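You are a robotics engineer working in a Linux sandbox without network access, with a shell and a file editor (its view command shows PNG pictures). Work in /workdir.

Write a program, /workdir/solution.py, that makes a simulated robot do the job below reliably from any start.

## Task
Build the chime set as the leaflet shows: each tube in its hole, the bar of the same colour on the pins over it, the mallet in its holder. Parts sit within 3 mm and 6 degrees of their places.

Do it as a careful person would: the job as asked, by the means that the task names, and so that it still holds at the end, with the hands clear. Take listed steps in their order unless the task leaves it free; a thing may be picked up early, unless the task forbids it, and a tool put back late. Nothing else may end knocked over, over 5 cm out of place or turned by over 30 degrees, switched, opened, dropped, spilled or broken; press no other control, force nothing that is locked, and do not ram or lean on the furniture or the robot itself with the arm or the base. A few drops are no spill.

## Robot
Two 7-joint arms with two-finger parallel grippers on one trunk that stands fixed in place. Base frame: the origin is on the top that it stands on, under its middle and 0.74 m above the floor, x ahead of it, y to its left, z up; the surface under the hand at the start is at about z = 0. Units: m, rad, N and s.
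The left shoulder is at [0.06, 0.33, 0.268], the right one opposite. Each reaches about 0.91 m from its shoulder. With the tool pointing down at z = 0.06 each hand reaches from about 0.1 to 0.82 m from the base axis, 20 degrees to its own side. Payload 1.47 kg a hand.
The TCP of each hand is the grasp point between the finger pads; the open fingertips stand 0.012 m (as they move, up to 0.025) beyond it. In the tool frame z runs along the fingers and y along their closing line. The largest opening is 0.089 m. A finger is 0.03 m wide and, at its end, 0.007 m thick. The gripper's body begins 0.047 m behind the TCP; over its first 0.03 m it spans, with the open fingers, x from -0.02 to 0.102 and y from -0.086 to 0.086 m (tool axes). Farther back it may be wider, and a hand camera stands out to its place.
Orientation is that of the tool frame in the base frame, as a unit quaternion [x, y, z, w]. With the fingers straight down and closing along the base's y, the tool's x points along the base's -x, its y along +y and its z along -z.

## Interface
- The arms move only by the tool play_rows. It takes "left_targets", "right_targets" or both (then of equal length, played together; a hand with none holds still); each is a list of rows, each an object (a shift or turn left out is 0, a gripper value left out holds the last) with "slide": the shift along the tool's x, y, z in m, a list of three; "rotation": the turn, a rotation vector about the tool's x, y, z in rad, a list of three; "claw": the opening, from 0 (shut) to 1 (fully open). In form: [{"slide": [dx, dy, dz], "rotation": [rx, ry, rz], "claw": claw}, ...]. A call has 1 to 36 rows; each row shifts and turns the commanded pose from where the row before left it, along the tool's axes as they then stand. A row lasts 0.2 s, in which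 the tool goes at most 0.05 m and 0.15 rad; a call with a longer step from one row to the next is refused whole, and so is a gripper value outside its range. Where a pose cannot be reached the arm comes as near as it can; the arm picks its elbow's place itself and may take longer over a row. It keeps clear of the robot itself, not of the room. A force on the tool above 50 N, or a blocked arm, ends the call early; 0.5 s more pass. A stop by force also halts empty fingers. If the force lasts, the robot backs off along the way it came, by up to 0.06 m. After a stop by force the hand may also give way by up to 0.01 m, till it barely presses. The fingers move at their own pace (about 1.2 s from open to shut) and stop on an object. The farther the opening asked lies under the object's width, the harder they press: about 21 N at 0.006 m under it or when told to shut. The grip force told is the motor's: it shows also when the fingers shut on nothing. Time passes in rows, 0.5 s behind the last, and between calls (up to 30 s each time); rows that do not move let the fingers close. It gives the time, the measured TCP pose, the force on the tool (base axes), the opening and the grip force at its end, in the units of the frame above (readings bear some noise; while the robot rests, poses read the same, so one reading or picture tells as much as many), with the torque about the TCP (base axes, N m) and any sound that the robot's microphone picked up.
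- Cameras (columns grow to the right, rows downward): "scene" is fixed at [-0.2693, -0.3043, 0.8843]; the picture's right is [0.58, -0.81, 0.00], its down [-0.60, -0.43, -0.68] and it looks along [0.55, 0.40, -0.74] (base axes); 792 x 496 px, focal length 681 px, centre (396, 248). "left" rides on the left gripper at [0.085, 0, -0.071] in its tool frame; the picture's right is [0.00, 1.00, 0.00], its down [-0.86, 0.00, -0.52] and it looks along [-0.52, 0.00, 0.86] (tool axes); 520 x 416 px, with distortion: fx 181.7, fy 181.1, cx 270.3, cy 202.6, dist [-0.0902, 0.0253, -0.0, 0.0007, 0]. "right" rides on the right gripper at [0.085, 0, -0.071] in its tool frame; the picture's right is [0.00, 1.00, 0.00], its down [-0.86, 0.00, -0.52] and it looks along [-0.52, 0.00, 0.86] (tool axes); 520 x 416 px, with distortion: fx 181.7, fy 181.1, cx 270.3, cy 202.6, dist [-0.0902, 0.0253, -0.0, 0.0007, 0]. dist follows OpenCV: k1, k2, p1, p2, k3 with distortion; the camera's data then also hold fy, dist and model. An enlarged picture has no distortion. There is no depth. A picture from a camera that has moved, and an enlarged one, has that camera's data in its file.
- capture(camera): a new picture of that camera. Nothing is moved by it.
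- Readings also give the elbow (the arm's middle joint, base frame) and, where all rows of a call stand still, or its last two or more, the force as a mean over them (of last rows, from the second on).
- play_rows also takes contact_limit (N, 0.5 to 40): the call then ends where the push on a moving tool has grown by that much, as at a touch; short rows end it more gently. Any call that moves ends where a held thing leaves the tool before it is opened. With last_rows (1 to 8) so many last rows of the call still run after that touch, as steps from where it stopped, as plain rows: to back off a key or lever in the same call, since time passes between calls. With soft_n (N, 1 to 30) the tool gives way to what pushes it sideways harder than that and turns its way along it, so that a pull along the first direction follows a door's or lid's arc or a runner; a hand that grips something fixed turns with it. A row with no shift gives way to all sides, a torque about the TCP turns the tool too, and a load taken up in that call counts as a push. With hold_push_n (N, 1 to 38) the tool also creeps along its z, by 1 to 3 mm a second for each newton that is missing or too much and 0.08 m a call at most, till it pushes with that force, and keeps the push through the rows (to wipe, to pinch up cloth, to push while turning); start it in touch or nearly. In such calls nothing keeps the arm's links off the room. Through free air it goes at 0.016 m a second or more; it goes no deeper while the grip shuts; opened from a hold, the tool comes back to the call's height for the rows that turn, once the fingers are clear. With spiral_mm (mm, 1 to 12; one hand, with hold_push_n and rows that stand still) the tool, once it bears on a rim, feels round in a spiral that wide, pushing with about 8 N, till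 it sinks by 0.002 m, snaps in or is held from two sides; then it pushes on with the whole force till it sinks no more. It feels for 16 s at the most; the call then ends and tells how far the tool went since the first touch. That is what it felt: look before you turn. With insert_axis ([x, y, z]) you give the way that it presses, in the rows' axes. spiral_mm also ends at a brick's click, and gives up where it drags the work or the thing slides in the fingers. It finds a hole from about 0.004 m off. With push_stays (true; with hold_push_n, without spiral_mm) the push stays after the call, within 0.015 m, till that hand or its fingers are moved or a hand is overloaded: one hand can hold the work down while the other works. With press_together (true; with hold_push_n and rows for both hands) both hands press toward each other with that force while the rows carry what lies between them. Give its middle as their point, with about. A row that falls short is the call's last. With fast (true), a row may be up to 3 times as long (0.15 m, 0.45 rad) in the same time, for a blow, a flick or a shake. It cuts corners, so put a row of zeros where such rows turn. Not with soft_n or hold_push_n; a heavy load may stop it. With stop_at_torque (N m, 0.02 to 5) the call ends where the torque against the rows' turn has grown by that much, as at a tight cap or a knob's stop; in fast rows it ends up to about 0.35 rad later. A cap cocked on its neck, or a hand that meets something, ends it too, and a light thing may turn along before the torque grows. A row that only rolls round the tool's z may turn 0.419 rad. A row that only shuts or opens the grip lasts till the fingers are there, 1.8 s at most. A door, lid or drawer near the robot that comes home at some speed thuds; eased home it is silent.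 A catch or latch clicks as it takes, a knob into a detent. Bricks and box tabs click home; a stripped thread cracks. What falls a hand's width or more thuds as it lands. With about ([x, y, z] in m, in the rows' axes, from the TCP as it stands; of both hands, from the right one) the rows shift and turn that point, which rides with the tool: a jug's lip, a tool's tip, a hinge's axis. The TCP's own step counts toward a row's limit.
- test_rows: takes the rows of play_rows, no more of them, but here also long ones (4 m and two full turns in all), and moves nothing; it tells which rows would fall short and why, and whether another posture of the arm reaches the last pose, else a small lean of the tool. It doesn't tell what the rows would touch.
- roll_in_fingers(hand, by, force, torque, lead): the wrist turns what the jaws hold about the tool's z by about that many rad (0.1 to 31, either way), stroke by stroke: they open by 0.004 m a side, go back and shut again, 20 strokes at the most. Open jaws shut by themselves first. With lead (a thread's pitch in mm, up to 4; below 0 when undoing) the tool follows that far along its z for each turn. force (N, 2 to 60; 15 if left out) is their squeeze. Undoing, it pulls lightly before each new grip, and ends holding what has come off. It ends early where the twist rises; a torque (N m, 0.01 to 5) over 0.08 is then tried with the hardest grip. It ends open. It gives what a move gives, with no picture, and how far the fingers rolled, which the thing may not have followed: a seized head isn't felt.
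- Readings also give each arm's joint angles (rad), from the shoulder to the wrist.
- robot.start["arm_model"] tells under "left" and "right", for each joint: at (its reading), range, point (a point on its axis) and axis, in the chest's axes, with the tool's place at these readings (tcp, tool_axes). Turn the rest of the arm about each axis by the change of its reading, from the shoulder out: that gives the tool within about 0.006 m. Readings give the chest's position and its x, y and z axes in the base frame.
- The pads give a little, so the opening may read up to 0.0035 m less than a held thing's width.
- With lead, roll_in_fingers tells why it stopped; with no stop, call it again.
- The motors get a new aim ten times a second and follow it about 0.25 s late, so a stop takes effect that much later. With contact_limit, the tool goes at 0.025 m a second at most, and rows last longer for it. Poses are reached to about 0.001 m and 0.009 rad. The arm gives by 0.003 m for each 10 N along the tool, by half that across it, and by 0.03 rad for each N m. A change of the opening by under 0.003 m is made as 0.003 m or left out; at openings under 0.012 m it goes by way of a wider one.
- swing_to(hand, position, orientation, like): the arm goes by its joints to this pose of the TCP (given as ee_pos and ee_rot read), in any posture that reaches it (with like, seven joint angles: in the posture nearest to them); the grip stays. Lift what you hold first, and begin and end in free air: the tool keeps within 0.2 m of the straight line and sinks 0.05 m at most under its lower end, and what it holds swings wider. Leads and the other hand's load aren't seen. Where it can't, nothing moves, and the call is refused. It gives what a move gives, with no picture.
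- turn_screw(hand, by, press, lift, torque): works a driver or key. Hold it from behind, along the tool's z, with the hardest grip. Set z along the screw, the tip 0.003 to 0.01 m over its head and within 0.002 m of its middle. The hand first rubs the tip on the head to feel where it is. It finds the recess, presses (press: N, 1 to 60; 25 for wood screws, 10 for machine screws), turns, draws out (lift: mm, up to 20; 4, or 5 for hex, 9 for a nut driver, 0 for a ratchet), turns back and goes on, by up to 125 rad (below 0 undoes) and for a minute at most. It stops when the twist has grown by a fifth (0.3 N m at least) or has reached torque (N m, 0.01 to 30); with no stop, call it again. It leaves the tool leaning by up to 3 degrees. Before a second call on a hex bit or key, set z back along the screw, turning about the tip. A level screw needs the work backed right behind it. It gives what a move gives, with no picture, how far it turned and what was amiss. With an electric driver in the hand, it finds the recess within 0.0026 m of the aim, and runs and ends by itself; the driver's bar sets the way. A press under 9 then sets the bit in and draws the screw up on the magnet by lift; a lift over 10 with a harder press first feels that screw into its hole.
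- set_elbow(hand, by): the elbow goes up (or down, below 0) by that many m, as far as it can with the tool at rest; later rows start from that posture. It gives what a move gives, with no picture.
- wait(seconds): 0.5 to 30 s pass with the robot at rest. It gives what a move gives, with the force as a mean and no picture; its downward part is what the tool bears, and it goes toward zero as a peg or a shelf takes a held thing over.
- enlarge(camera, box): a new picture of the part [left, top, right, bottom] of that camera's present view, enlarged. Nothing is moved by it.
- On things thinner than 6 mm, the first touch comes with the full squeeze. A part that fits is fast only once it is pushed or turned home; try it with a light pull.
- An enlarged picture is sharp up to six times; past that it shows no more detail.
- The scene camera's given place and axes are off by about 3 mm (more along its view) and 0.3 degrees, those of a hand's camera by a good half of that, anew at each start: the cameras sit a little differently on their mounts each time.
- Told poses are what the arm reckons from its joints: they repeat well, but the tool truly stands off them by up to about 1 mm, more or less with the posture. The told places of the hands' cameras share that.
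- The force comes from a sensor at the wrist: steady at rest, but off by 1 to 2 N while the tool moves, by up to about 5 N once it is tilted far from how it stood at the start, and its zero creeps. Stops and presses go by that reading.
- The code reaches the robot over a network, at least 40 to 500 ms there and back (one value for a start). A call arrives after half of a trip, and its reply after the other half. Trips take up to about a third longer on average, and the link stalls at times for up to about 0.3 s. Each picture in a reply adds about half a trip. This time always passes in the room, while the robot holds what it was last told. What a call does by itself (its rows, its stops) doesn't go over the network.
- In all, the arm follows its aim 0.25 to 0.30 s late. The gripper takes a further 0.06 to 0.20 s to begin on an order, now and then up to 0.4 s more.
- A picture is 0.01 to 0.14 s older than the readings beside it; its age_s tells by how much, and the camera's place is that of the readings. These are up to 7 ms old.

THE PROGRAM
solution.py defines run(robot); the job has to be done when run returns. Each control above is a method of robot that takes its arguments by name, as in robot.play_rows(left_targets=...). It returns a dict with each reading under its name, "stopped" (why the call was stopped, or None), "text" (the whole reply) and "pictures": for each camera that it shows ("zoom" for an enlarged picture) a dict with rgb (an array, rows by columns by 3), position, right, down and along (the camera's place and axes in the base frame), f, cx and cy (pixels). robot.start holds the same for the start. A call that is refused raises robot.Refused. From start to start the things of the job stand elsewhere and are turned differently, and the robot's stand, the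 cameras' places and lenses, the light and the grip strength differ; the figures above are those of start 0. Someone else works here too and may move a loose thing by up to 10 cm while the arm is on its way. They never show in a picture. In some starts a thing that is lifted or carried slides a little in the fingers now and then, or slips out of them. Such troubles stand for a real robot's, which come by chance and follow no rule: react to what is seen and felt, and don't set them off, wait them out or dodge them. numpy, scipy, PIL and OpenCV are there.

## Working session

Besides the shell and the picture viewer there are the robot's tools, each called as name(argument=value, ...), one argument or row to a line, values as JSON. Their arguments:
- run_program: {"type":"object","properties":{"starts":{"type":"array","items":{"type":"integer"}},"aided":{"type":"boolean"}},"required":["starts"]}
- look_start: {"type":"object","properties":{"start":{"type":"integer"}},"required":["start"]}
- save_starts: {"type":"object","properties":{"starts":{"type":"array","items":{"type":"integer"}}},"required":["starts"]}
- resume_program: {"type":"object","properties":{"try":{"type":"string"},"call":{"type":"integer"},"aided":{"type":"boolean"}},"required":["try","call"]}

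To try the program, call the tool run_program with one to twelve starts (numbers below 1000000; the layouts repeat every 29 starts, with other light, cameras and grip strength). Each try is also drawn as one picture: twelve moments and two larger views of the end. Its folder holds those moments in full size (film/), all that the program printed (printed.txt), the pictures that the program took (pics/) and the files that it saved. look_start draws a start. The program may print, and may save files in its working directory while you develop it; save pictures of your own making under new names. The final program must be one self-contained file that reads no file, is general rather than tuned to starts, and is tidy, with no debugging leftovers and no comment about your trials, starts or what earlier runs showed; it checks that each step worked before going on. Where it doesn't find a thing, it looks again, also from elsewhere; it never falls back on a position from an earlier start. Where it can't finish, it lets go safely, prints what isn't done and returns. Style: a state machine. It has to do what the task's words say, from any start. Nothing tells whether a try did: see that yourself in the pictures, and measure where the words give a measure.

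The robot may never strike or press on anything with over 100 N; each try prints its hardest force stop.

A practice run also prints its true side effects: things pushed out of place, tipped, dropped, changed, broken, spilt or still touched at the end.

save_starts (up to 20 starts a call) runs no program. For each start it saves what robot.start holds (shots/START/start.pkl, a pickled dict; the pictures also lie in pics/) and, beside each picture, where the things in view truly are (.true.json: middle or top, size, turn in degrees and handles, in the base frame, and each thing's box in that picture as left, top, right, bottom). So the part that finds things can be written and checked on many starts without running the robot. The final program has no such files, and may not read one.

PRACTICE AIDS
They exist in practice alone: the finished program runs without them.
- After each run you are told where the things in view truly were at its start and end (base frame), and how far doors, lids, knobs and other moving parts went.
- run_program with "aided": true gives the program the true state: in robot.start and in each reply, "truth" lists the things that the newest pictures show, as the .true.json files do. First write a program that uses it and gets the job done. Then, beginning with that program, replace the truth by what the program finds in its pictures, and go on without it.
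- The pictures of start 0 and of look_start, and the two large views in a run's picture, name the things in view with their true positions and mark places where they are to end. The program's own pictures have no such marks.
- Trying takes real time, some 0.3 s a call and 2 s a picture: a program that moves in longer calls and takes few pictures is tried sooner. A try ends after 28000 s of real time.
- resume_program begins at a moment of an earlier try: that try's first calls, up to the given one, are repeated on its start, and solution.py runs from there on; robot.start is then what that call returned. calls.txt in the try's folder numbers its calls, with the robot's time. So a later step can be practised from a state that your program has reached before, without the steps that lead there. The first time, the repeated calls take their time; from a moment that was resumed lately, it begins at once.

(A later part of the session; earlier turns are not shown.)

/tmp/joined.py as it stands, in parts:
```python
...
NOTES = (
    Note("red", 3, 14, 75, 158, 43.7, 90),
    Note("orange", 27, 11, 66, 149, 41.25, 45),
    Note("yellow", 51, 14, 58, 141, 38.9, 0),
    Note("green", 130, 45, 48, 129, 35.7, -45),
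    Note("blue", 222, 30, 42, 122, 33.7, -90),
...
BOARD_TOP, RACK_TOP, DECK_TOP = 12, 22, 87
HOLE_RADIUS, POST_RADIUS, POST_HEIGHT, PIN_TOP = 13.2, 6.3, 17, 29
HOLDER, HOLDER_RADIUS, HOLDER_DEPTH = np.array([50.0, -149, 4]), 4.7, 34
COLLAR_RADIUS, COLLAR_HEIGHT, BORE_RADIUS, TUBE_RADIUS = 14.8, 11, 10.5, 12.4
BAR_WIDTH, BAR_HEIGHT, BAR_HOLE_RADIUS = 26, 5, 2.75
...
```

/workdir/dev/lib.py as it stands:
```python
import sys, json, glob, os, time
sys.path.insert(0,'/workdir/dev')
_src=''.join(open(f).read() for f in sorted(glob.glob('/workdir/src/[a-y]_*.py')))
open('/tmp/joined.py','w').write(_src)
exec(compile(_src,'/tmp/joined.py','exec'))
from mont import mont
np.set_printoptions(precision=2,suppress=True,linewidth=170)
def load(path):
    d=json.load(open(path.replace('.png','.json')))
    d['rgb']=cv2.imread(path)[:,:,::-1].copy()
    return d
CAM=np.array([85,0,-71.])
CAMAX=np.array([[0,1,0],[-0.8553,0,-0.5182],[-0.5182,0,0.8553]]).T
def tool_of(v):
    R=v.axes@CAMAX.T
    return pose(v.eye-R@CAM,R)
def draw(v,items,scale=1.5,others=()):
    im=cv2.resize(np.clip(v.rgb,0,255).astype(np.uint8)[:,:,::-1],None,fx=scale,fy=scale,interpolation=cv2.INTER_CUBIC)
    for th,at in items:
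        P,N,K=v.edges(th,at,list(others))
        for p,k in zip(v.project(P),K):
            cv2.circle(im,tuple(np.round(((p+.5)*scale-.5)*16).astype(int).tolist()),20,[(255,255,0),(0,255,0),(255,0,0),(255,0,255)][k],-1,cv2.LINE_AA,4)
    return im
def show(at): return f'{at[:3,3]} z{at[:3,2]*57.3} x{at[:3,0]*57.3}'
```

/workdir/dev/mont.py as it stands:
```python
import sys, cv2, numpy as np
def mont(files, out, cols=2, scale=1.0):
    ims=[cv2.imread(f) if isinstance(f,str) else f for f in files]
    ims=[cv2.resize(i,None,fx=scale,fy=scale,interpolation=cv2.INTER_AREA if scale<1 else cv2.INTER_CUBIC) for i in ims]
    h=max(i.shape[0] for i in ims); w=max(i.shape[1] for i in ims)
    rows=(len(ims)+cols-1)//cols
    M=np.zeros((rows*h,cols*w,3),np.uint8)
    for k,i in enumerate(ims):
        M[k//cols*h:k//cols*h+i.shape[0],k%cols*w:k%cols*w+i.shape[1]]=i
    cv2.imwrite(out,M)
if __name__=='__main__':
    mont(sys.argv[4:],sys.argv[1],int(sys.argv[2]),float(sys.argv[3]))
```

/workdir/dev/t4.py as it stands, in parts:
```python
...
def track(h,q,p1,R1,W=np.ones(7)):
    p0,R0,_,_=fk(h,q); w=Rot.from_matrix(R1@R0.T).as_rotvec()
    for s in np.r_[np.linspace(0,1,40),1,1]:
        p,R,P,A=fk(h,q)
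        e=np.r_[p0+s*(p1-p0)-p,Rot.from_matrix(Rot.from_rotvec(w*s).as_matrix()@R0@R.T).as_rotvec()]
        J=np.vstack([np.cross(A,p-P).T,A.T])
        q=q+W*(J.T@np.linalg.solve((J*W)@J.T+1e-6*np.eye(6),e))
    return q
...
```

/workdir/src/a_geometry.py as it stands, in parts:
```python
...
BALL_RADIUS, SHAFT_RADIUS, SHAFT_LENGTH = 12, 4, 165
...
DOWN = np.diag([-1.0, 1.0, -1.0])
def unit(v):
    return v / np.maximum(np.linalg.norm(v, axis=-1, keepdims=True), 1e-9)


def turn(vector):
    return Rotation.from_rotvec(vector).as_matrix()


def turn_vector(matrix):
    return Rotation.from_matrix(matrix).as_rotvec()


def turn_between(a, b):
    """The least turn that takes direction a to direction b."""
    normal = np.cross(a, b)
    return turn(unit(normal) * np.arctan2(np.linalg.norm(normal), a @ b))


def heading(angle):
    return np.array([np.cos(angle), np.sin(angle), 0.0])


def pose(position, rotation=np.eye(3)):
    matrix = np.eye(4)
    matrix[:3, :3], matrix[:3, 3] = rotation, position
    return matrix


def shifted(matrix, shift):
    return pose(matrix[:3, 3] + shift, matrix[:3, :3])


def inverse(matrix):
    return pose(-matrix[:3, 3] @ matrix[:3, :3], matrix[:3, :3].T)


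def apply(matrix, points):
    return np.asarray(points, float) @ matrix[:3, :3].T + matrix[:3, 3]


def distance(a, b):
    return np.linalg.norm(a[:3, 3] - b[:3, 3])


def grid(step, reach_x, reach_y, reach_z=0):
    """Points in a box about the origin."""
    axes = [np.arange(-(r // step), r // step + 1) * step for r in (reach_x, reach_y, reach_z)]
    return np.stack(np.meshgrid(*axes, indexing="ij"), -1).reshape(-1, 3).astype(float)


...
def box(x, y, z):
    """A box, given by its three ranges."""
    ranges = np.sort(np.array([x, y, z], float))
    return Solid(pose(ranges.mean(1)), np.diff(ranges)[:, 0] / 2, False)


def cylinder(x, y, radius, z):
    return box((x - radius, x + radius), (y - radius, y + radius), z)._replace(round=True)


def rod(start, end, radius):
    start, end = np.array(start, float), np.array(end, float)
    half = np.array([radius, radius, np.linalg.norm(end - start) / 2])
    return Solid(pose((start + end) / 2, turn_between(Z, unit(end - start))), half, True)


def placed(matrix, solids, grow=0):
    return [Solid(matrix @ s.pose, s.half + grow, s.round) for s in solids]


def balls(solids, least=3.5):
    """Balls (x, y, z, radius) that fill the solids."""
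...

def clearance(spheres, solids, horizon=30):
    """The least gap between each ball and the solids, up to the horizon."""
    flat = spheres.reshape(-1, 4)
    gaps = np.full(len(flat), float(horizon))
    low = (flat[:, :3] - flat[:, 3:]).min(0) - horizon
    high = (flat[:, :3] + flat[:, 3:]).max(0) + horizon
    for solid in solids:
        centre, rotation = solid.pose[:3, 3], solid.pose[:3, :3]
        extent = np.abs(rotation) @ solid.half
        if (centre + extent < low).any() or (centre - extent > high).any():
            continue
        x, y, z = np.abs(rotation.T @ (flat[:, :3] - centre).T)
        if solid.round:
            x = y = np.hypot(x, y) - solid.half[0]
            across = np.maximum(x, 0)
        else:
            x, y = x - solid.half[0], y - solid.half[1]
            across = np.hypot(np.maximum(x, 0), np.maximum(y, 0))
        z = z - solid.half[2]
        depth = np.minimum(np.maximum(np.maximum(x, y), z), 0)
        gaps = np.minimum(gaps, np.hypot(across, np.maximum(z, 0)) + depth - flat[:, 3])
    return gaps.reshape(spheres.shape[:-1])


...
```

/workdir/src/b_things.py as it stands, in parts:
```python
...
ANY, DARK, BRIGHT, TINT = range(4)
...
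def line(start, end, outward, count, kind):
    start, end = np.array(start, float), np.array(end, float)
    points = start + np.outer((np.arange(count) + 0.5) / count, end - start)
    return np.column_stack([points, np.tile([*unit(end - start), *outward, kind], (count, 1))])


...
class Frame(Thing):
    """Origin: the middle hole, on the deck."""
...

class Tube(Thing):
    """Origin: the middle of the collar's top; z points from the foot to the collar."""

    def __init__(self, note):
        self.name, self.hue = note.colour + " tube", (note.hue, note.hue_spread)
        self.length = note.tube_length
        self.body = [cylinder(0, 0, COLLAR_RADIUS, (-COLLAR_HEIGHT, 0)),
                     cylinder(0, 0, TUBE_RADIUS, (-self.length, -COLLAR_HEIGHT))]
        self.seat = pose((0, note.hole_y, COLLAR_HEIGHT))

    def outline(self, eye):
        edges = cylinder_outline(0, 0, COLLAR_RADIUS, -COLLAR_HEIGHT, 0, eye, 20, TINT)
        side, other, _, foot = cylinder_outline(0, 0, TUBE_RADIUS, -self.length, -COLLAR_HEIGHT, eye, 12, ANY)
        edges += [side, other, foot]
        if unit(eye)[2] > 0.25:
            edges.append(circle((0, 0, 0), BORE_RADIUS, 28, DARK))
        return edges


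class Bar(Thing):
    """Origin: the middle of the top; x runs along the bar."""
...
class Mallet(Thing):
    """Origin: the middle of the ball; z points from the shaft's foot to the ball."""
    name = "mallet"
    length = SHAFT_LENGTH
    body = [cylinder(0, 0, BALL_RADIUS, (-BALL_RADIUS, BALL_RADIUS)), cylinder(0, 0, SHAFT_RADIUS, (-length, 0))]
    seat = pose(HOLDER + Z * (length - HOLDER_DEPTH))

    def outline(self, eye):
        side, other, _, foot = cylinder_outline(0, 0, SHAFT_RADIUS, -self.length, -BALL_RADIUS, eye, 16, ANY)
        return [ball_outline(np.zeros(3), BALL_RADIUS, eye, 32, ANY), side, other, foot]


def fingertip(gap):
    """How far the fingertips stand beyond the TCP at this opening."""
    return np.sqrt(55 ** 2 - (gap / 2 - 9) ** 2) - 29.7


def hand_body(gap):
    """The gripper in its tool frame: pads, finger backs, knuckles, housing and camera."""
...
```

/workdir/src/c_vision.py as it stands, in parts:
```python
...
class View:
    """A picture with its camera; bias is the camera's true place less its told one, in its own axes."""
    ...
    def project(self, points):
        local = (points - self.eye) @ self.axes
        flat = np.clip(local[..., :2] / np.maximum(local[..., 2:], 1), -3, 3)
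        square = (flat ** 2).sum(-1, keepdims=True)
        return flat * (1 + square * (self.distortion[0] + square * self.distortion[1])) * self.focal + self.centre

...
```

View /workdir/shots/11/pics/000_scene.png

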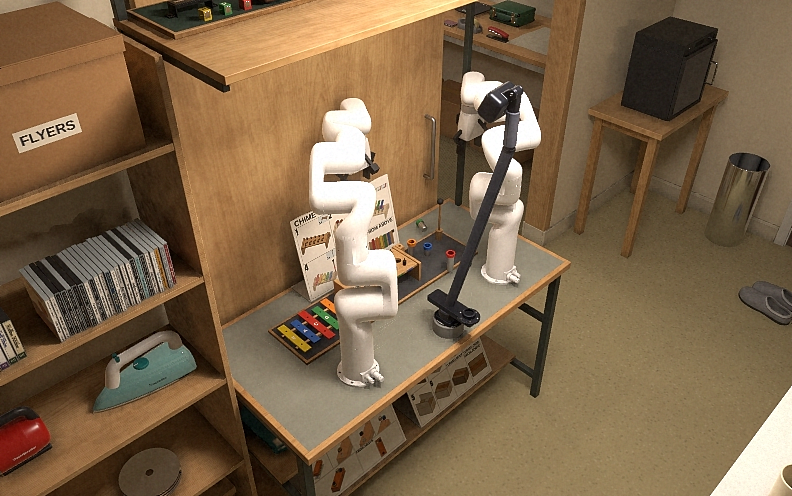

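```bash
cd /workdir; python3 - <<'EOF'
import re
p='src/a_geometry.py'; s=open(p).read()
s=s.replace("""    return Rotation.from_rotvec(vector).as_matrix()
""","""    return cv2.Rodrigues(np.array(vector, float))[0]
""")
s=s.replace("""    return Rotation.from_matrix(matrix).as_rotvec()
""","""    sine = (matrix - matrix.T)[(2, 0, 1), (1, 2, 0)] / 2
    if np.trace(matrix) < -0.9:
        return cv2.Rodrigues(matrix)[0].ravel()
    return unit(sine) * np.arctan2(np.linalg.norm(sine), (np.trace(matrix) - 1) / 2)
""")
s=s.replace("""def heading(angle):""","""def wrap(angle):
    return (angle + np.pi) % (2 * np.pi) - np.pi


def heading(angle):""")
s=s.replace("""def grid(step""","""def tool_pose(position, yaw=0.0, pitch=0.0, roll=0.0):
    \"\"\"With no turn the fingers point down, close along y, and the camera is on the robot's side.\"\"\"
    return pose(position, turn(yaw * Z) @ turn(pitch * Y) @ turn(roll * X) @ DOWN)


def tool_angles(tool):
    r = tool[:3, :3] @ DOWN
    return np.array([np.arctan2(r[1, 0], r[0, 0]), -np.arcsin(r[2, 0]), np.arctan2(r[2, 1], r[2, 2])])


def lean(tool):
    return np.arccos(np.clip(-tool[2, 2], -1, 1))


def between(waypoints, step, angle):
    \"\"\"Poses along straight legs through the waypoints, at most step and angle apart.\"\"\"
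    path = [waypoints[0]]
    for a, b in zip(waypoints, waypoints[1:]):
        shift, spin = b[:3, 3] - a[:3, 3], turn_vector(b[:3, :3] @ a[:3, :3].T)
        count = int(np.ceil(max(np.linalg.norm(shift) / step, np.linalg.norm(spin) / angle) - 1e-3))
        path += [pose(a[:3, 3] + shift * k / count, turn(spin * k / count) @ a[:3, :3]) for k in range(1, count + 1)]
    return path


def grid(step""")
s=s.replace("""def clearance(spheres""","""def carried(spheres, path):
    \"\"\"Balls that ride on the tool, at each pose of a path.\"\"\"
    path = np.array(path)
    centres = spheres[:, :3] @ path[:, :3, :3].transpose(0, 2, 1) + path[:, None, :3, 3]
    return np.dstack([centres, np.tile(spheres[:, 3], (len(path), 1))])


def clearance(spheres""")
open(p,'w').write(s)
p='src/b_things.py'; s=open(p).read()
s=s.replace("""    body = [cylinder(0, 0, BALL_RADIUS, (-BALL_RADIUS, BALL_RADIUS)), cylinder(0, 0, SHAFT_RADIUS, (-length, 0))]""",
"""    body = [cylinder(0, 0, SHAFT_RADIUS, (-length, 0)),
            *[cylinder(0, 0, np.sqrt(BALL_RADIUS ** 2 - z ** 2), (-z, z)) for z in (2, 7, 11)]]""")
open(p,'w').write(s)
EOF
cat > src/d_arm.py <<'EOF'
# ---------------------------------------------------------------- the arms

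FULL_OPENING = 89
CAMERA_PLACE = np.array([85.0, 0, -71])
CAMERA_AXES = np.array([[0, 1, 0], [-0.8553, 0, -0.5182], [-0.5182, 0, 0.8553]]).T
WRIST = [cylinder(0, 0, 46, (-170, -315))]
STAND = [cylinder(0, 0, 47, (0, 95)), box((-90, 72), (-27, 27), (90, 118)), rod((-10, 0, 120), (-164, 0, 700), 24),
         *[cylinder(60, y, radius, z) for y in (330, -330) for radius, z in ((64, (0, 12)), (54, (0, 330)))]]


def rows_along(path, gap=None):
    """The rows that take the tool along a path of poses."""
    rows = []
    for a, b in zip(path, path[1:]):
        step = inverse(a) @ b
        rows.append({"slide": (step[:3, 3] / 1000).tolist(), "rotation": turn_vector(step[:3, :3]).tolist()})
    if gap is not None:
        rows = [dict(row, claw=min(gap / FULL_OPENING, 1)) for row in rows or [{}]]
    return rows


class Arm:
    """One arm: its readings, its kinematics, its moves and its camera."""

    def __init__(self, robot, side):
        self.robot, self.side = robot, side
        model = robot.start["arm_model"][side]
        chest = pose(1000 * np.array(robot.start["chest position"]), np.array(robot.start["chest axes"]).T)
        self.rest_joints, self.limits = np.array(model["at"]), np.array(model["range"])
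        self.axes = unit(np.array(model["axis"]) @ chest[:3, :3].T)
        self.points = apply(chest, 1000 * np.array(model["point"]))
        self.rest_tool = chest @ pose(1000 * np.array(model["tcp"]), turn(turn_vector(np.array(model["tool_axes"]).T)))
        self.shoulder = self.points[1]
        self.parking = tool_pose((250, self.shoulder[1] * 1.4, 340))
        self.lens = {k: v for k, v in robot.start["pictures"][side].items() if k not in ("position", "right", "down", "along")}
        self.bias = np.zeros(3)
        self.read(robot.start)

    def read(self, reply):
        side = self.side
        self.tool = pose(1000 * np.array(reply[side + "_ee_pos"]), Rotation.from_quat(reply[side + "_ee_rot"]).as_matrix())
        self.joints = np.array(reply[side + "_joint angles"])
        self.gap = 1000 * reply[side + "_finger_gap"]
        self.force = np.array(reply[side + "_contact_force"])
        return reply["stopped"]

    def kinematics(self, joints):
        """The tool's pose, and the points and axes of the joints."""
        rotation, shift = np.eye(3), np.zeros(3)
        points, axes = np.empty((7, 3)), np.empty((7, 3))
        for k, change in enumerate(joints - self.rest_joints):
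            points[k], axes[k] = rotation @ self.points[k] + shift, rotation @ self.axes[k]
            rotation = rotation @ turn(self.axes[k] * change)
            shift = points[k] - rotation @ self.points[k]
        return pose(shift, rotation) @ self.rest_tool, points, axes

    def follow(self, joints, waypoints):
        """The joints at the end of a move and balls round the links on the way, or None if out of reach."""
        links = []
        for target in between(waypoints, 25, 0.12):
            for _ in range(2):
                tool, points, axes = self.kinematics(joints)
                error = np.r_[(target - tool)[:3, 3] / 1000, turn_vector(target[:3, :3] @ tool[:3, :3].T)]
                slopes = np.hstack([np.cross(axes, tool[:3, 3] - points) / 1000, axes])
                joints = joints + slopes @ np.linalg.solve(slopes.T @ slopes + 1e-5 * np.eye(6), error)
            spare = np.minimum(joints - self.limits[:, 0], self.limits[:, 1] - joints).min()
            if spare < 0.06 or np.linalg.norm(error[:3]) > 0.008:
                return None
            elbow, wrist = points[3], points[5]
            forearm = axes[4] * np.sign(axes[4] @ (elbow - wrist))
            links += [[*(wrist + side * axes[5]), 50] for side in (-40, 40)]
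            links += [[*(wrist + along * forearm), 70] for along in (90, 170, 250, 330)]
        return joints, np.array(links)

    def allows(self, waypoints):
        """Asks the robot whether the arm gets through these poses."""
        rows = rows_along(between([self.tool] + waypoints, 500, 1.5))
        try:
            return not rows or "every row is in reach" in self.robot.test_rows(**{self.side + "_targets": rows})
        except self.robot.Refused:
            return False

    def play(self, rows, **options):
        """Plays rows; returns why the robot stopped early, if it did."""
        for first in range(0, len(rows), 36):
            stopped = self.read(self.robot.play_rows(**{self.side + "_targets": rows[first:first + 36]}, **options))
            if stopped:
                return stopped
        return None

    def move(self, waypoints, step=30, gap=None, **options):
        """Goes through the waypoints, pausing at each corner so that it is not cut."""
        path = [self.tool]
        for waypoint in waypoints:
            leg = between([path[-1], waypoint], step, 0.14)[1:]
            if leg and len(path) > 1 and unit((waypoint - path[-1])[:3, 3]) @ unit((path[-1] - path[-2])[:3, 3]) < 0.8:
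                path.append(path[-1])
            path += leg
        return self.play(rows_along(path, gap), **options)

    def set_gap(self, gap):
        return self.play(rows_along([], gap))

    def look(self, points, least_span=0.0):
        """A picture enlarged to the part of the view in which the points lie; None if they are outside it."""
        axes = self.tool[:3, :3] @ CAMERA_AXES
        whole = View(dict(self.lens, position=apply(self.tool, CAMERA_PLACE) / 1000,
                          right=axes[:, 0], down=axes[:, 1], along=axes[:, 2]), self.bias)
        pixels = np.clip(whole.project(np.array(points, float)), 0, whole.size)
        low, high = pixels.min(0), pixels.max(0)
        if (high - low).min() < 2:
            return None
        half = whole.size / 2 * np.clip(((high - low) / whole.size).max(), max(least_span, 1 / 6), 1)
        middle = np.clip((low + high) / 2, half, whole.size - half)
        if half[0] > 0.4 * whole.size[0]:
            picture = self.robot.capture(camera=self.side)["pictures"][self.side]
        else:
            window = np.r_[middle - half, middle + half].round().astype(int).tolist()
            picture = self.robot.enlarge(camera=self.side, box=window)["pictures"]["zoom"]
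        return View(picture, self.bias, placed(self.tool, hand_body(self.gap), 1))


EOF
cat > dev/collect1.py <<'EOF'

def run(robot):
    import pickle
    L,R=Arm(robot,'left'),Arm(robot,'right')
    out=[]
    def shot(arm,tag,c,r):
        v=arm.look(np.array(c)+grid(r,r,r))
        out.append(dict(tag=tag,side=arm.side,tool=arm.tool,gap=arm.gap,view=dict(v.__dict__,blinds=[],rgb=v.rgb.astype(np.float16))))
    def go(arm,*w,gap=None):
        w=list(w); f=arm.follow(arm.joints,[arm.tool]+w)
        if not arm.allows(w): print('refused',w[-1][:3,3],tool_angles(w[-1]),f and f[0]); return False
        s=arm.move(w,gap=gap); print(arm.side,w[-1][:3,3],np.round(arm.tool[:3,3]-w[-1][:3,3],1),s,arm.joints,None if f is None else np.round(f[0]-arm.joints,2)); return True
    d=np.radians
    for arm in (L,R):
        go(arm,shifted(arm.tool,Z*max(0,360-arm.tool[2,3])),arm.parking)
    F=np.array([285,189,87.])
    for yaw in (0,90,180):
        if go(R,tool_pose((285,189,200),d(yaw))): shot(R,'frame',F,80)
    go(R,tool_pose((285,189,260),d(90)),tool_pose((250,-71,260),d(0)))
    for yaw in (0,90,180):
        for z in (190,130):
            if go(R,tool_pose((208,-71,z),d(yaw))): shot(R,'red',(208,-71,60),35)
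        go(R,tool_pose((208,-71,190),d(yaw)))
    go(R,tool_pose((300,-130,260),d(90)))
    for yaw in (90,0):
        if go(R,tool_pose((340,-170,230),d(yaw))): shot(R,'mallet',(340,-170,150),40)
    if go(R,tool_pose((400,-120,260))):
        shot(R,'blue',(419,-120,14),40)
    go(R,tool_pose((260,-100,300)));  shot(R,'survey',(280,-100,0),200)
    go(R,R.parking)
    for yaw in (0,90,180):
        if go(L,tool_pose((285,189,200),d(yaw))): shot(L,'frame',F,80)
    go(L,tool_pose((285,457,200),d(180)))
    for yaw in (180,90,0):
        if go(L,tool_pose((285,457,110),d(yaw))): shot(L,'bars',(285,457,27),85)
    go(L,tool_pose((260,200,300)));  shot(L,'survey',(285,200,0),250)
    pickle.dump(out,open('views.pkl','wb'))
EOF
cat src/[a-d]_*.py dev/collect1.py > solution.py; python3 - <<'EOF'
import sys; sys.path.insert(0,'/workdir/dev')
from lib import *
import pickle
class Rb: start=pickle.load(open('/workdir/shots/0/start.pkl','rb'))
for side in ('left','right'):
    a=Arm(Rb,side); print(a.kinematics(a.joints)[0]-a.tool)
    t=time.time(); q,_=a.follow(a.joints,[a.tool,a.parking]); print(q,time.time()-t)
    q,_=a.follow(q,[a.parking,tool_pose((285,189,200))]); print(q)
    for y in (-90,90):
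        f=a.follow(q,[tool_pose((285,189,200)),tool_pose((285,189,200),np.radians(y))]); print(y,f and f[0])
print(len(balls(hand_body(40))))
EOF
```

```text
[[ 0.    0.   -0.   -0.16]
 [ 0.   -0.   -0.   -0.05]
 [ 0.   -0.    0.   -0.32]
 [ 0.    0.    0.    0.  ]]Traceback (most recent call last):
  File "<stdin>", line 7, in <module>
TypeError: cannot unpack non-iterable NoneType object
```

```bash
cd /workdir; python3 - <<'EOF'
import sys; sys.path.insert(0,'/workdir/dev')
from lib import *
import pickle
class Rb: start=pickle.load(open('/workdir/shots/0/start.pkl','rb'))
for side in ('left','right'):
    a=Arm(Rb,side); q=a.joints
    path=between([a.tool,a.parking],25,.1)
    for u,v in zip(path,path[1:]):
        f=a.follow(q,[u,v])
        if not f: print('fail',v[:3,3]); break
        q=f[0]; print(v[:3,3],q)
EOF
```

```text
[376.21  99.18 382.82] [ 0.8  -0.28 -0.14  1.88 -0.04  1.54 -2.48]
[368.32 121.85 380.15] [ 0.79 -0.35 -0.15  1.95 -0.05  1.54 -2.5 ]
[360.44 144.53 377.47] [ 0.77 -0.41 -0.17  2.01 -0.07  1.54 -2.52]
[352.55 167.2  374.79] [ 0.76 -0.48 -0.18  2.07 -0.08  1.55 -2.54]
[344.66 189.88 372.12] [ 0.74 -0.54 -0.2   2.12 -0.1   1.56 -2.57]
[336.77 212.55 369.44] [ 0.73 -0.61 -0.22  2.16 -0.12  1.57 -2.6 ]
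[328.88 235.23 366.76] [ 0.71 -0.67 -0.24  2.2  -0.15  1.59 -2.62]
[320.99 257.9  364.09] [ 0.69 -0.73 -0.26  2.24 -0.17  1.61 -2.66]
[313.11 280.58 361.41] [ 0.67 -0.78 -0.29  2.27 -0.2   1.63 -2.69]
[305.22 303.25 358.74] [ 0.65 -0.84 -0.31  2.3  -0.23  1.66 -2.72]
[297.33 325.93 356.06] [ 0.63 -0.89 -0.34  2.32 -0.26  1.68 -2.76]
[289.44 348.61 353.38] [ 0.61 -0.94 -0.37  2.34 -0.3   1.71 -2.8 ]
[281.55 371.28 350.71] [ 0.59 -0.99 -0.4   2.35 -0.33  1.73 -2.84]
[273.66 393.96 348.03] [ 0.56 -1.03 -0.43  2.36 -0.37  1.76 -2.88]
[265.78 416.63 345.35] [ 0.54 -1.07 -0.46  2.36 -0.41  1.78 -2.93]
[257.89 439.31 342.68] [ 0.52 -1.1  -0.5   2.36 -0.45  1.81 -2.97]
fail [250.   461.98 340.  ]
[ 365.83 -285.33  342.61] [ 1.24 -0.85 -0.68  2.2  -0.49  1.66 -2.44]
[ 352.96 -304.96  342.32] [ 1.2  -0.92 -0.66  2.23 -0.51  1.7  -2.45]
[ 340.09 -324.6   342.03] [ 1.15 -0.98 -0.64  2.26 -0.52  1.74 -2.47]
[ 327.22 -344.23  341.74] [ 1.11 -1.04 -0.62  2.28 -0.54  1.78 -2.5 ]
[ 314.35 -363.86  341.45] [ 1.08 -1.1  -0.61  2.29 -0.55  1.82 -2.53]
[ 301.48 -383.49  341.16] [ 1.04 -1.16 -0.6   2.31 -0.57  1.87 -2.56]
[ 288.61 -403.12  340.87] [ 1.   -1.21 -0.59  2.31 -0.59  1.91 -2.59]
[ 275.74 -422.75  340.58] [ 0.97 -1.26 -0.58  2.32 -0.6   1.96 -2.63]
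[ 262.87 -442.39  340.29] [ 0.93 -1.31 -0.58  2.31 -0.62  2.01 -2.67]
[ 250.   -462.02  340.  ] [ 0.9  -1.36 -0.58  2.31 -0.65  2.05 -2.71]
```

```bash
cd /workdir; python3 - <<'EOF'
p='src/d_arm.py'; s=open(p).read()
a=s.index("    def follow("); b=s.index("    def allows(")
s=s[:a]+'''    def track(self, joints, target, wish=np.zeros(7)):
        """The least change of the joints, besides the wished one, that keeps the tool on its way to the target."""
        tool, points, axes = self.kinematics(joints)
        error = np.r_[(target - tool)[:3, 3] / 1000, turn_vector(target[:3, :3] @ tool[:3, :3].T)]
        slopes = np.hstack([np.cross(axes, tool[:3, 3] - points) / 1000, axes]).T
        return joints + wish + slopes.T @ np.linalg.solve(slopes @ slopes.T + 1e-5 * np.eye(6), error - slopes @ wish)

    def follow(self, joints, waypoints):
        """The joints at the end of a move and balls round the links on the way, or None if out of reach."""
        links = []
        for target in between(waypoints, 25, 0.12):
            joints = self.track(joints, target)
            tool, points, axes = self.kinematics(joints)
            spare = np.minimum(joints - self.limits[:, 0], self.limits[:, 1] - joints).min()
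            if spare < 0.06 or distance(tool, target) > 10:
                return None
            elbow, wrist = points[3], points[5]
            forearm = axes[4] * np.sign(axes[4] @ (elbow - wrist))
            links += [[*(wrist + side * axes[5]), 50] for side in (-40, 40)]
            links += [[*(wrist + along * forearm), 70] for along in (90, 170, 250, 330)]
        return joints, np.array(links)

    def straighten(self):
        """Brings the elbow back into the upright plane through the shoulder; the hand must be high and free."""
        if abs(self.joints[2]) < 0.3:
            return
        joints = self.joints
        for _ in range(60):
            joints = self.track(joints, self.tool, np.eye(7)[2] * -np.clip(joints[2], -0.1, 0.1))
        if (joints < self.limits[:, 0] + 0.1).any() or (joints > self.limits[:, 1] - 0.1).any():
            return
        try:
            self.read(self.robot.swing_to(hand=self.side, position=(self.tool[:3, 3] / 1000).tolist(), like=joints.tolist(),
                                          orientation=Rotation.from_matrix(self.tool[:3, :3]).as_quat().tolist()))
        except self.robot.Refused:
            pass

'''+s[b:]
s=s.replace("self.parking = tool_pose((250, self.shoulder[1] * 1.4, 340))","self.parking = tool_pose((280, self.shoulder[1] * 1.45, 340), -np.sign(self.shoulder[1]) * np.pi / 2)")
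open(p,'w').write(s)

p='src/b_things.py'; s=open(p).read()
s=s.replace('''class Tube(Thing):''','''class Leaflet(Thing):
    """A folded card. Origin: the middle of its front foot; it leans back toward +x."""
    name = "leaflet"
    ridge = np.array([71.0, 0, 297])
    face = pose(ridge / 2, turn_between(Z, unit(ridge)))
    body = [*placed(face, [box((0, 8), (-210, 210), (-153, 153))]), box((40, 110), (-210, 210), (0, 150)),
            box((68, 95), (-210, 210), (0, 297))]

    def outline(self, eye):
        left, right = 210 * Y, -210 * Y
        return [line(left, left + self.ridge, Y, 30, BRIGHT), line(right, right + self.ridge, -Y, 30, BRIGHT),
                line(left + self.ridge, right + self.ridge, unit(self.ridge), 30, BRIGHT),
                line(left, right, -unit(self.ridge), 30, BRIGHT)]


class Bench(Thing):
    """The work board with its rack and the mallet's stand, and the furniture round it.

    Origin: on the table, under the frame's middle hole.
    """
    name = "bench"
    leaflet = pose((116, -9, 0))
    stand = np.array([55.0, -359, BOARD_TOP])
    supports = [box((-900, 900), (-900, 900), (-100, 0)), box((-100, 100), (-404, 386), (-5, BOARD_TOP)),
                box((-41, -29), (160, 376), (0, RACK_TOP)), box((29, 41), (160, 376), (0, RACK_TOP))]
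    body = [cylinder(*stand[:2], 12.5, (0, 52)), box((229, 400), (-900, 900), (0, 900)),
            box((182, 240), (-487, -451), (115, 455)), box((-400, 400), (580, 900), (0, 900)),
            box((190, 240), (-625, -560), (0, 900))]

    def floor(self, point):
        """The height of the table or the board at a point."""
        x, y, _ = apply(inverse(self.pose), point)
        return BOARD_TOP if abs(x) < 100 and abs(y + 9) < 395 else 0


class Tube(Thing):''')
open(p,'w').write(s)
EOF
cat > src/e_planner.py <<'EOF'
# ---------------------------------------------------------------- planning

Grip = namedtuple("Grip", "tool width opening cost")
Goal = namedtuple("Goal", "kind tool rise cost")
Plan = namedtuple("Plan", "arm grip route")
SEAT, STAND_UP, LAY_DOWN = "seat", "stand up", "lay down"
HOVER, MAX_LEAN = 60, np.radians(58)


def grip_at(point, approach, closing, width, depth, cost):
    """Grips that hold a point depth behind the fingertips; a leaning hand holds it near the pads' lower edge."""
    across = np.cross(closing, approach)
    rotation = np.column_stack([across, closing, approach])
    tool = pose(point - rotation @ (-8 * across[2], 0, fingertip(width) - depth), rotation)
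    cost += 2 * lean(tool) + 4 * abs(closing[2])
    return [Grip(tool, width, min(width + play, FULL_OPENING), cost + extra) for play, extra in ((14, 0), (7, 0.6))]


def round_grips(point, axis, width, depth, cost):
    """All grips across a round part, with the closing line about level and the hand above it."""
    level = unit(np.cross(axis, Z)) if abs(axis[2]) < 0.999 else unit(np.cross(axis, X))
    grips = []
    for spin in np.radians(np.arange(0, 360, 15)):
        closing = turn(spin * axis) @ level
        for slant in np.radians(np.arange(-180, 180, 10 if abs(axis[2]) < 0.7 else 15)):
            approach = turn(slant * closing) @ -axis
            if abs(closing[2]) < 0.3 and -approach[2] > np.cos(MAX_LEAN):
                grips += grip_at(point, approach, closing, width, depth, cost)
    return grips


def grips_for(part):
    origin, (along, across, axis) = part.pose[:3, 3], part.pose[:3, :3].T
    grips = []
    if isinstance(part, Bar):
        for sense, slant, depth in itertools.product((1, -1), (0, 0.25, -0.25, 0.5, -0.5), (5, 3.4, 1.9)):
            grips += grip_at(origin - axis * BAR_HEIGHT / 2, turn(slant * across) @ -axis, sense * across,
                             BAR_WIDTH, depth, 0.5 * (5 - depth) + 2 * abs(slant))
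    elif isinstance(part, Mallet):
        grips = round_grips(origin, axis, 2 * BALL_RADIUS, 16 if axis[2] > 0.7 else 7, 0)
    else:
        grips = round_grips(origin - axis * COLLAR_HEIGHT / 2, axis, 2 * COLLAR_RADIUS, 6.5, 0)
        if abs(axis[2]) < 0.5:
            grips += round_grips(origin - axis * (part.length - 9), axis, 2 * TUBE_RADIUS, 6, 0.8)
            downward = unit(axis * axis[2] - Z)
            for sense, slant in itertools.product((1, -1), (0, 0.2, -0.2, 0.4, -0.4, 0.6, -0.6)):
                grips += grip_at(origin - axis * part.length / 2, turn(slant * axis) @ downward, sense * axis,
                                 part.length, 7, 1.0)
        elif axis[2] < 0:
            grips = round_grips(origin - axis * (part.length - 9), axis, 2 * TUBE_RADIUS, 7, 0)
    return grips


def routes(start, goal, aisle):
    """Ways from one pose to another, the low and short ones first: rise, cross, sink."""
    first, last = tool_angles(start), tool_angles(goal)
    change = wrap(last - first)
    windings = (change, change - 2 * np.pi * np.sign(change[0] + 1e-9) * X)
    for extra, pulled, slanted in itertools.product((0, 30, 70, 120, 180), (False, True), (False, True)):
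        height = max(start[2, 3], goal[2, 3]) + extra
        if extra and height > 420 or slanted and max(lean(start), lean(goal)) < 0.1:
            continue
        ends = []
        for end in (start, goal):
            way = end[:3, 2] / end[2, 2] if slanted else Z
            ends.append(shifted(end, way * (height - end[2, 3])))
        a, b = (np.array([aisle, end[1, 3], height]) if pulled else end[:3, 3] for end in ends)
        for winding, change in enumerate(windings):
            count = int(np.abs(change).max() // 1.2) + 1
            crossing = [tool_pose(a + (b - a) * k / count, *(first + change * k / count)) for k in range(count + 1)]
            yield winding, [ends[0], *crossing, ends[1], goal]


class Planner:
    """Knows where things are, and finds grips, goals and ways that keep clear of them."""

    def __init__(self):
        self.bench, self.frame, self.leaflet = Bench(), Frame(), Leaflet()
        self.tubes, self.bars, self.mallet = [Tube(n) for n in NOTES], [Bar(n) for n in NOTES], Mallet()
        self.parts = [*self.tubes, *self.bars, self.mallet]

    def solids(self, but=None):
        return [s for thing in (self.bench, self.frame, self.leaflet, *self.parts) if thing is not but
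                for s in thing.solids()] + STAND

    def supports(self):
        return placed(self.bench.pose, self.bench.supports)

    def seat(self, part):
        return self.frame.pose @ part.seat

    def seated(self, part, tolerance=2.5):
        if part.pose is None:
            return False
        off = inverse(self.seat(part)) @ part.pose
        middle = apply(off, (0, 0, 0 if isinstance(part, Bar) else -part.length / 2 * isinstance(part, Mallet)))
        aligned = abs(off[0, 0]) if isinstance(part, Bar) else 1
        return (np.hypot(*middle[:2]) < tolerance and abs(off[2, 3]) < tolerance
                and min(off[2, 2], aligned) > np.cos(np.radians(5)))

    def sunk(self, part):
        """How far a part has to rise before it is free of the hole, stand or pins that it may be in."""
        if isinstance(part, Mallet):
            return 45 if part.pose[2, 2] > 0.9 else 0
        above_deck = apply(inverse(self.frame.pose), part.pose[:3, 3])[2]
        if isinstance(part, Bar):
            return 12 if above_deck > 0 else 0
        return max(part.length - above_deck, 0) if above_deck > 5 and part.pose[2, 2] > 0.9 else 0

    def room_for(self, spheres, tools, part):
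        """For each tool pose: the gap between the balls and the things about, or -1 if they touch the bench top."""
        spheres = carried(spheres, tools)
        return np.where(clearance(spheres, self.supports(), 2).min(1) > 0.5,
                        clearance(spheres, self.solids(part), 12).min(1), -1)

    def route(self, arm, joints, start, goal, spheres, part=None, margin=10):
        """A free way to the goal: its waypoints and the joints at its end; None if there is none."""
        obstacles = self.solids(part) + self.supports()
        margin = min(margin, clearance(carried(spheres, [start, goal]), obstacles).min() - 1)
        misses = [0, 0]
        for winding, waypoints in routes(start, goal, max(self.bench.pose[0, 3] - 15, 250)):
            if misses[winding] >= 3:
                continue
            followed = arm.follow(joints, [start] + waypoints)
            if followed is None:
                misses[winding] += 1
            elif (clearance(followed[1], obstacles[:-len(STAND + self.bench.supports)]).min() > 3
                  and clearance(carried(spheres, between([start] + waypoints, 12, 0.08)), obstacles).min() > margin):
                yield waypoints, followed[0]

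    def spots(self, part):
        """Free places on the bench where a tube can be set down, the roomiest first."""
        places = apply(self.bench.pose, grid(35, 70, 105) + (0, -275, 0))
        places[:, 2] = [self.bench.floor(place) for place in places]
        level = [all(self.bench.floor(place + 30 * way) == place[2] for way in (X, -X, Y, -Y)) for place in places]
        places = places[level]
        room = clearance(np.column_stack([places + 30 * Z, np.zeros(len(places))]), self.solids(part), 150)
        return [places[k] for k in np.argsort(-room)[:8] if room[k] > 45]

    def goals(self, part, held, kind):
        """Tool poses that put a part, held like this, onto its seat or onto a free spot."""
        if kind == SEAT:
            seat = self.seat(part)
            rise = (HOLDER_DEPTH if isinstance(part, Mallet) else PIN_TOP - POST_HEIGHT if isinstance(part, Bar)
                    else part.length - COLLAR_HEIGHT) + 16
            targets = [(seat, rise, 0)]
        elif kind == STAND_UP:
            targets = [(pose(spot + part.length * Z), 35, 0.1 * k) for k, spot in enumerate(self.spots(part))]
        else:
            targets = [(target, 35, 0) for target in self.lying_places(part)]
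        spins = [0] if isinstance(part, Bar) else np.radians(np.arange(0, 360, 15 if kind == SEAT else 30))
        goals = []
        for target, rise, cost in targets:
            axis = target[:3, 2]
            tool = target @ inverse(held)
            if abs(axis[2]) < 0.5:
                sideways = tool[:3, 2] - axis * (axis @ tool[:3, 2])
                tools = [pose(target[:3, 3], turn_between(unit(sideways), unit(axis * axis[2] - Z)) @ target[:3, :3]) @ inverse(held)]
            else:
                first = -tool_angles(tool)[0] if len(spins) > 1 else 0
                tools = [target @ pose((0, 0, 0), turn((first + spin) * Z)) @ inverse(held) for spin in spins]
            goals += [Goal(kind, tool, rise, cost + (kind == SEAT) * (1 - np.cos(2 * tool_angles(tool)[0]) + 0.3 * tool[0, 0]))
                      for tool in tools if lean(tool) < MAX_LEAN + 0.1]
        return goals
EOF
python3 -c "
import sys; sys.path.insert(0,'/workdir/dev')
from lib import *
print(len(balls(hand_body(40)+WRIST)), [len(balls([s])) for s in hand_body(40)])"
```

```text
158 [6, 6, 4, 4, 4, 48, 12, 3, 3, 48, 12, 3, 3]
```

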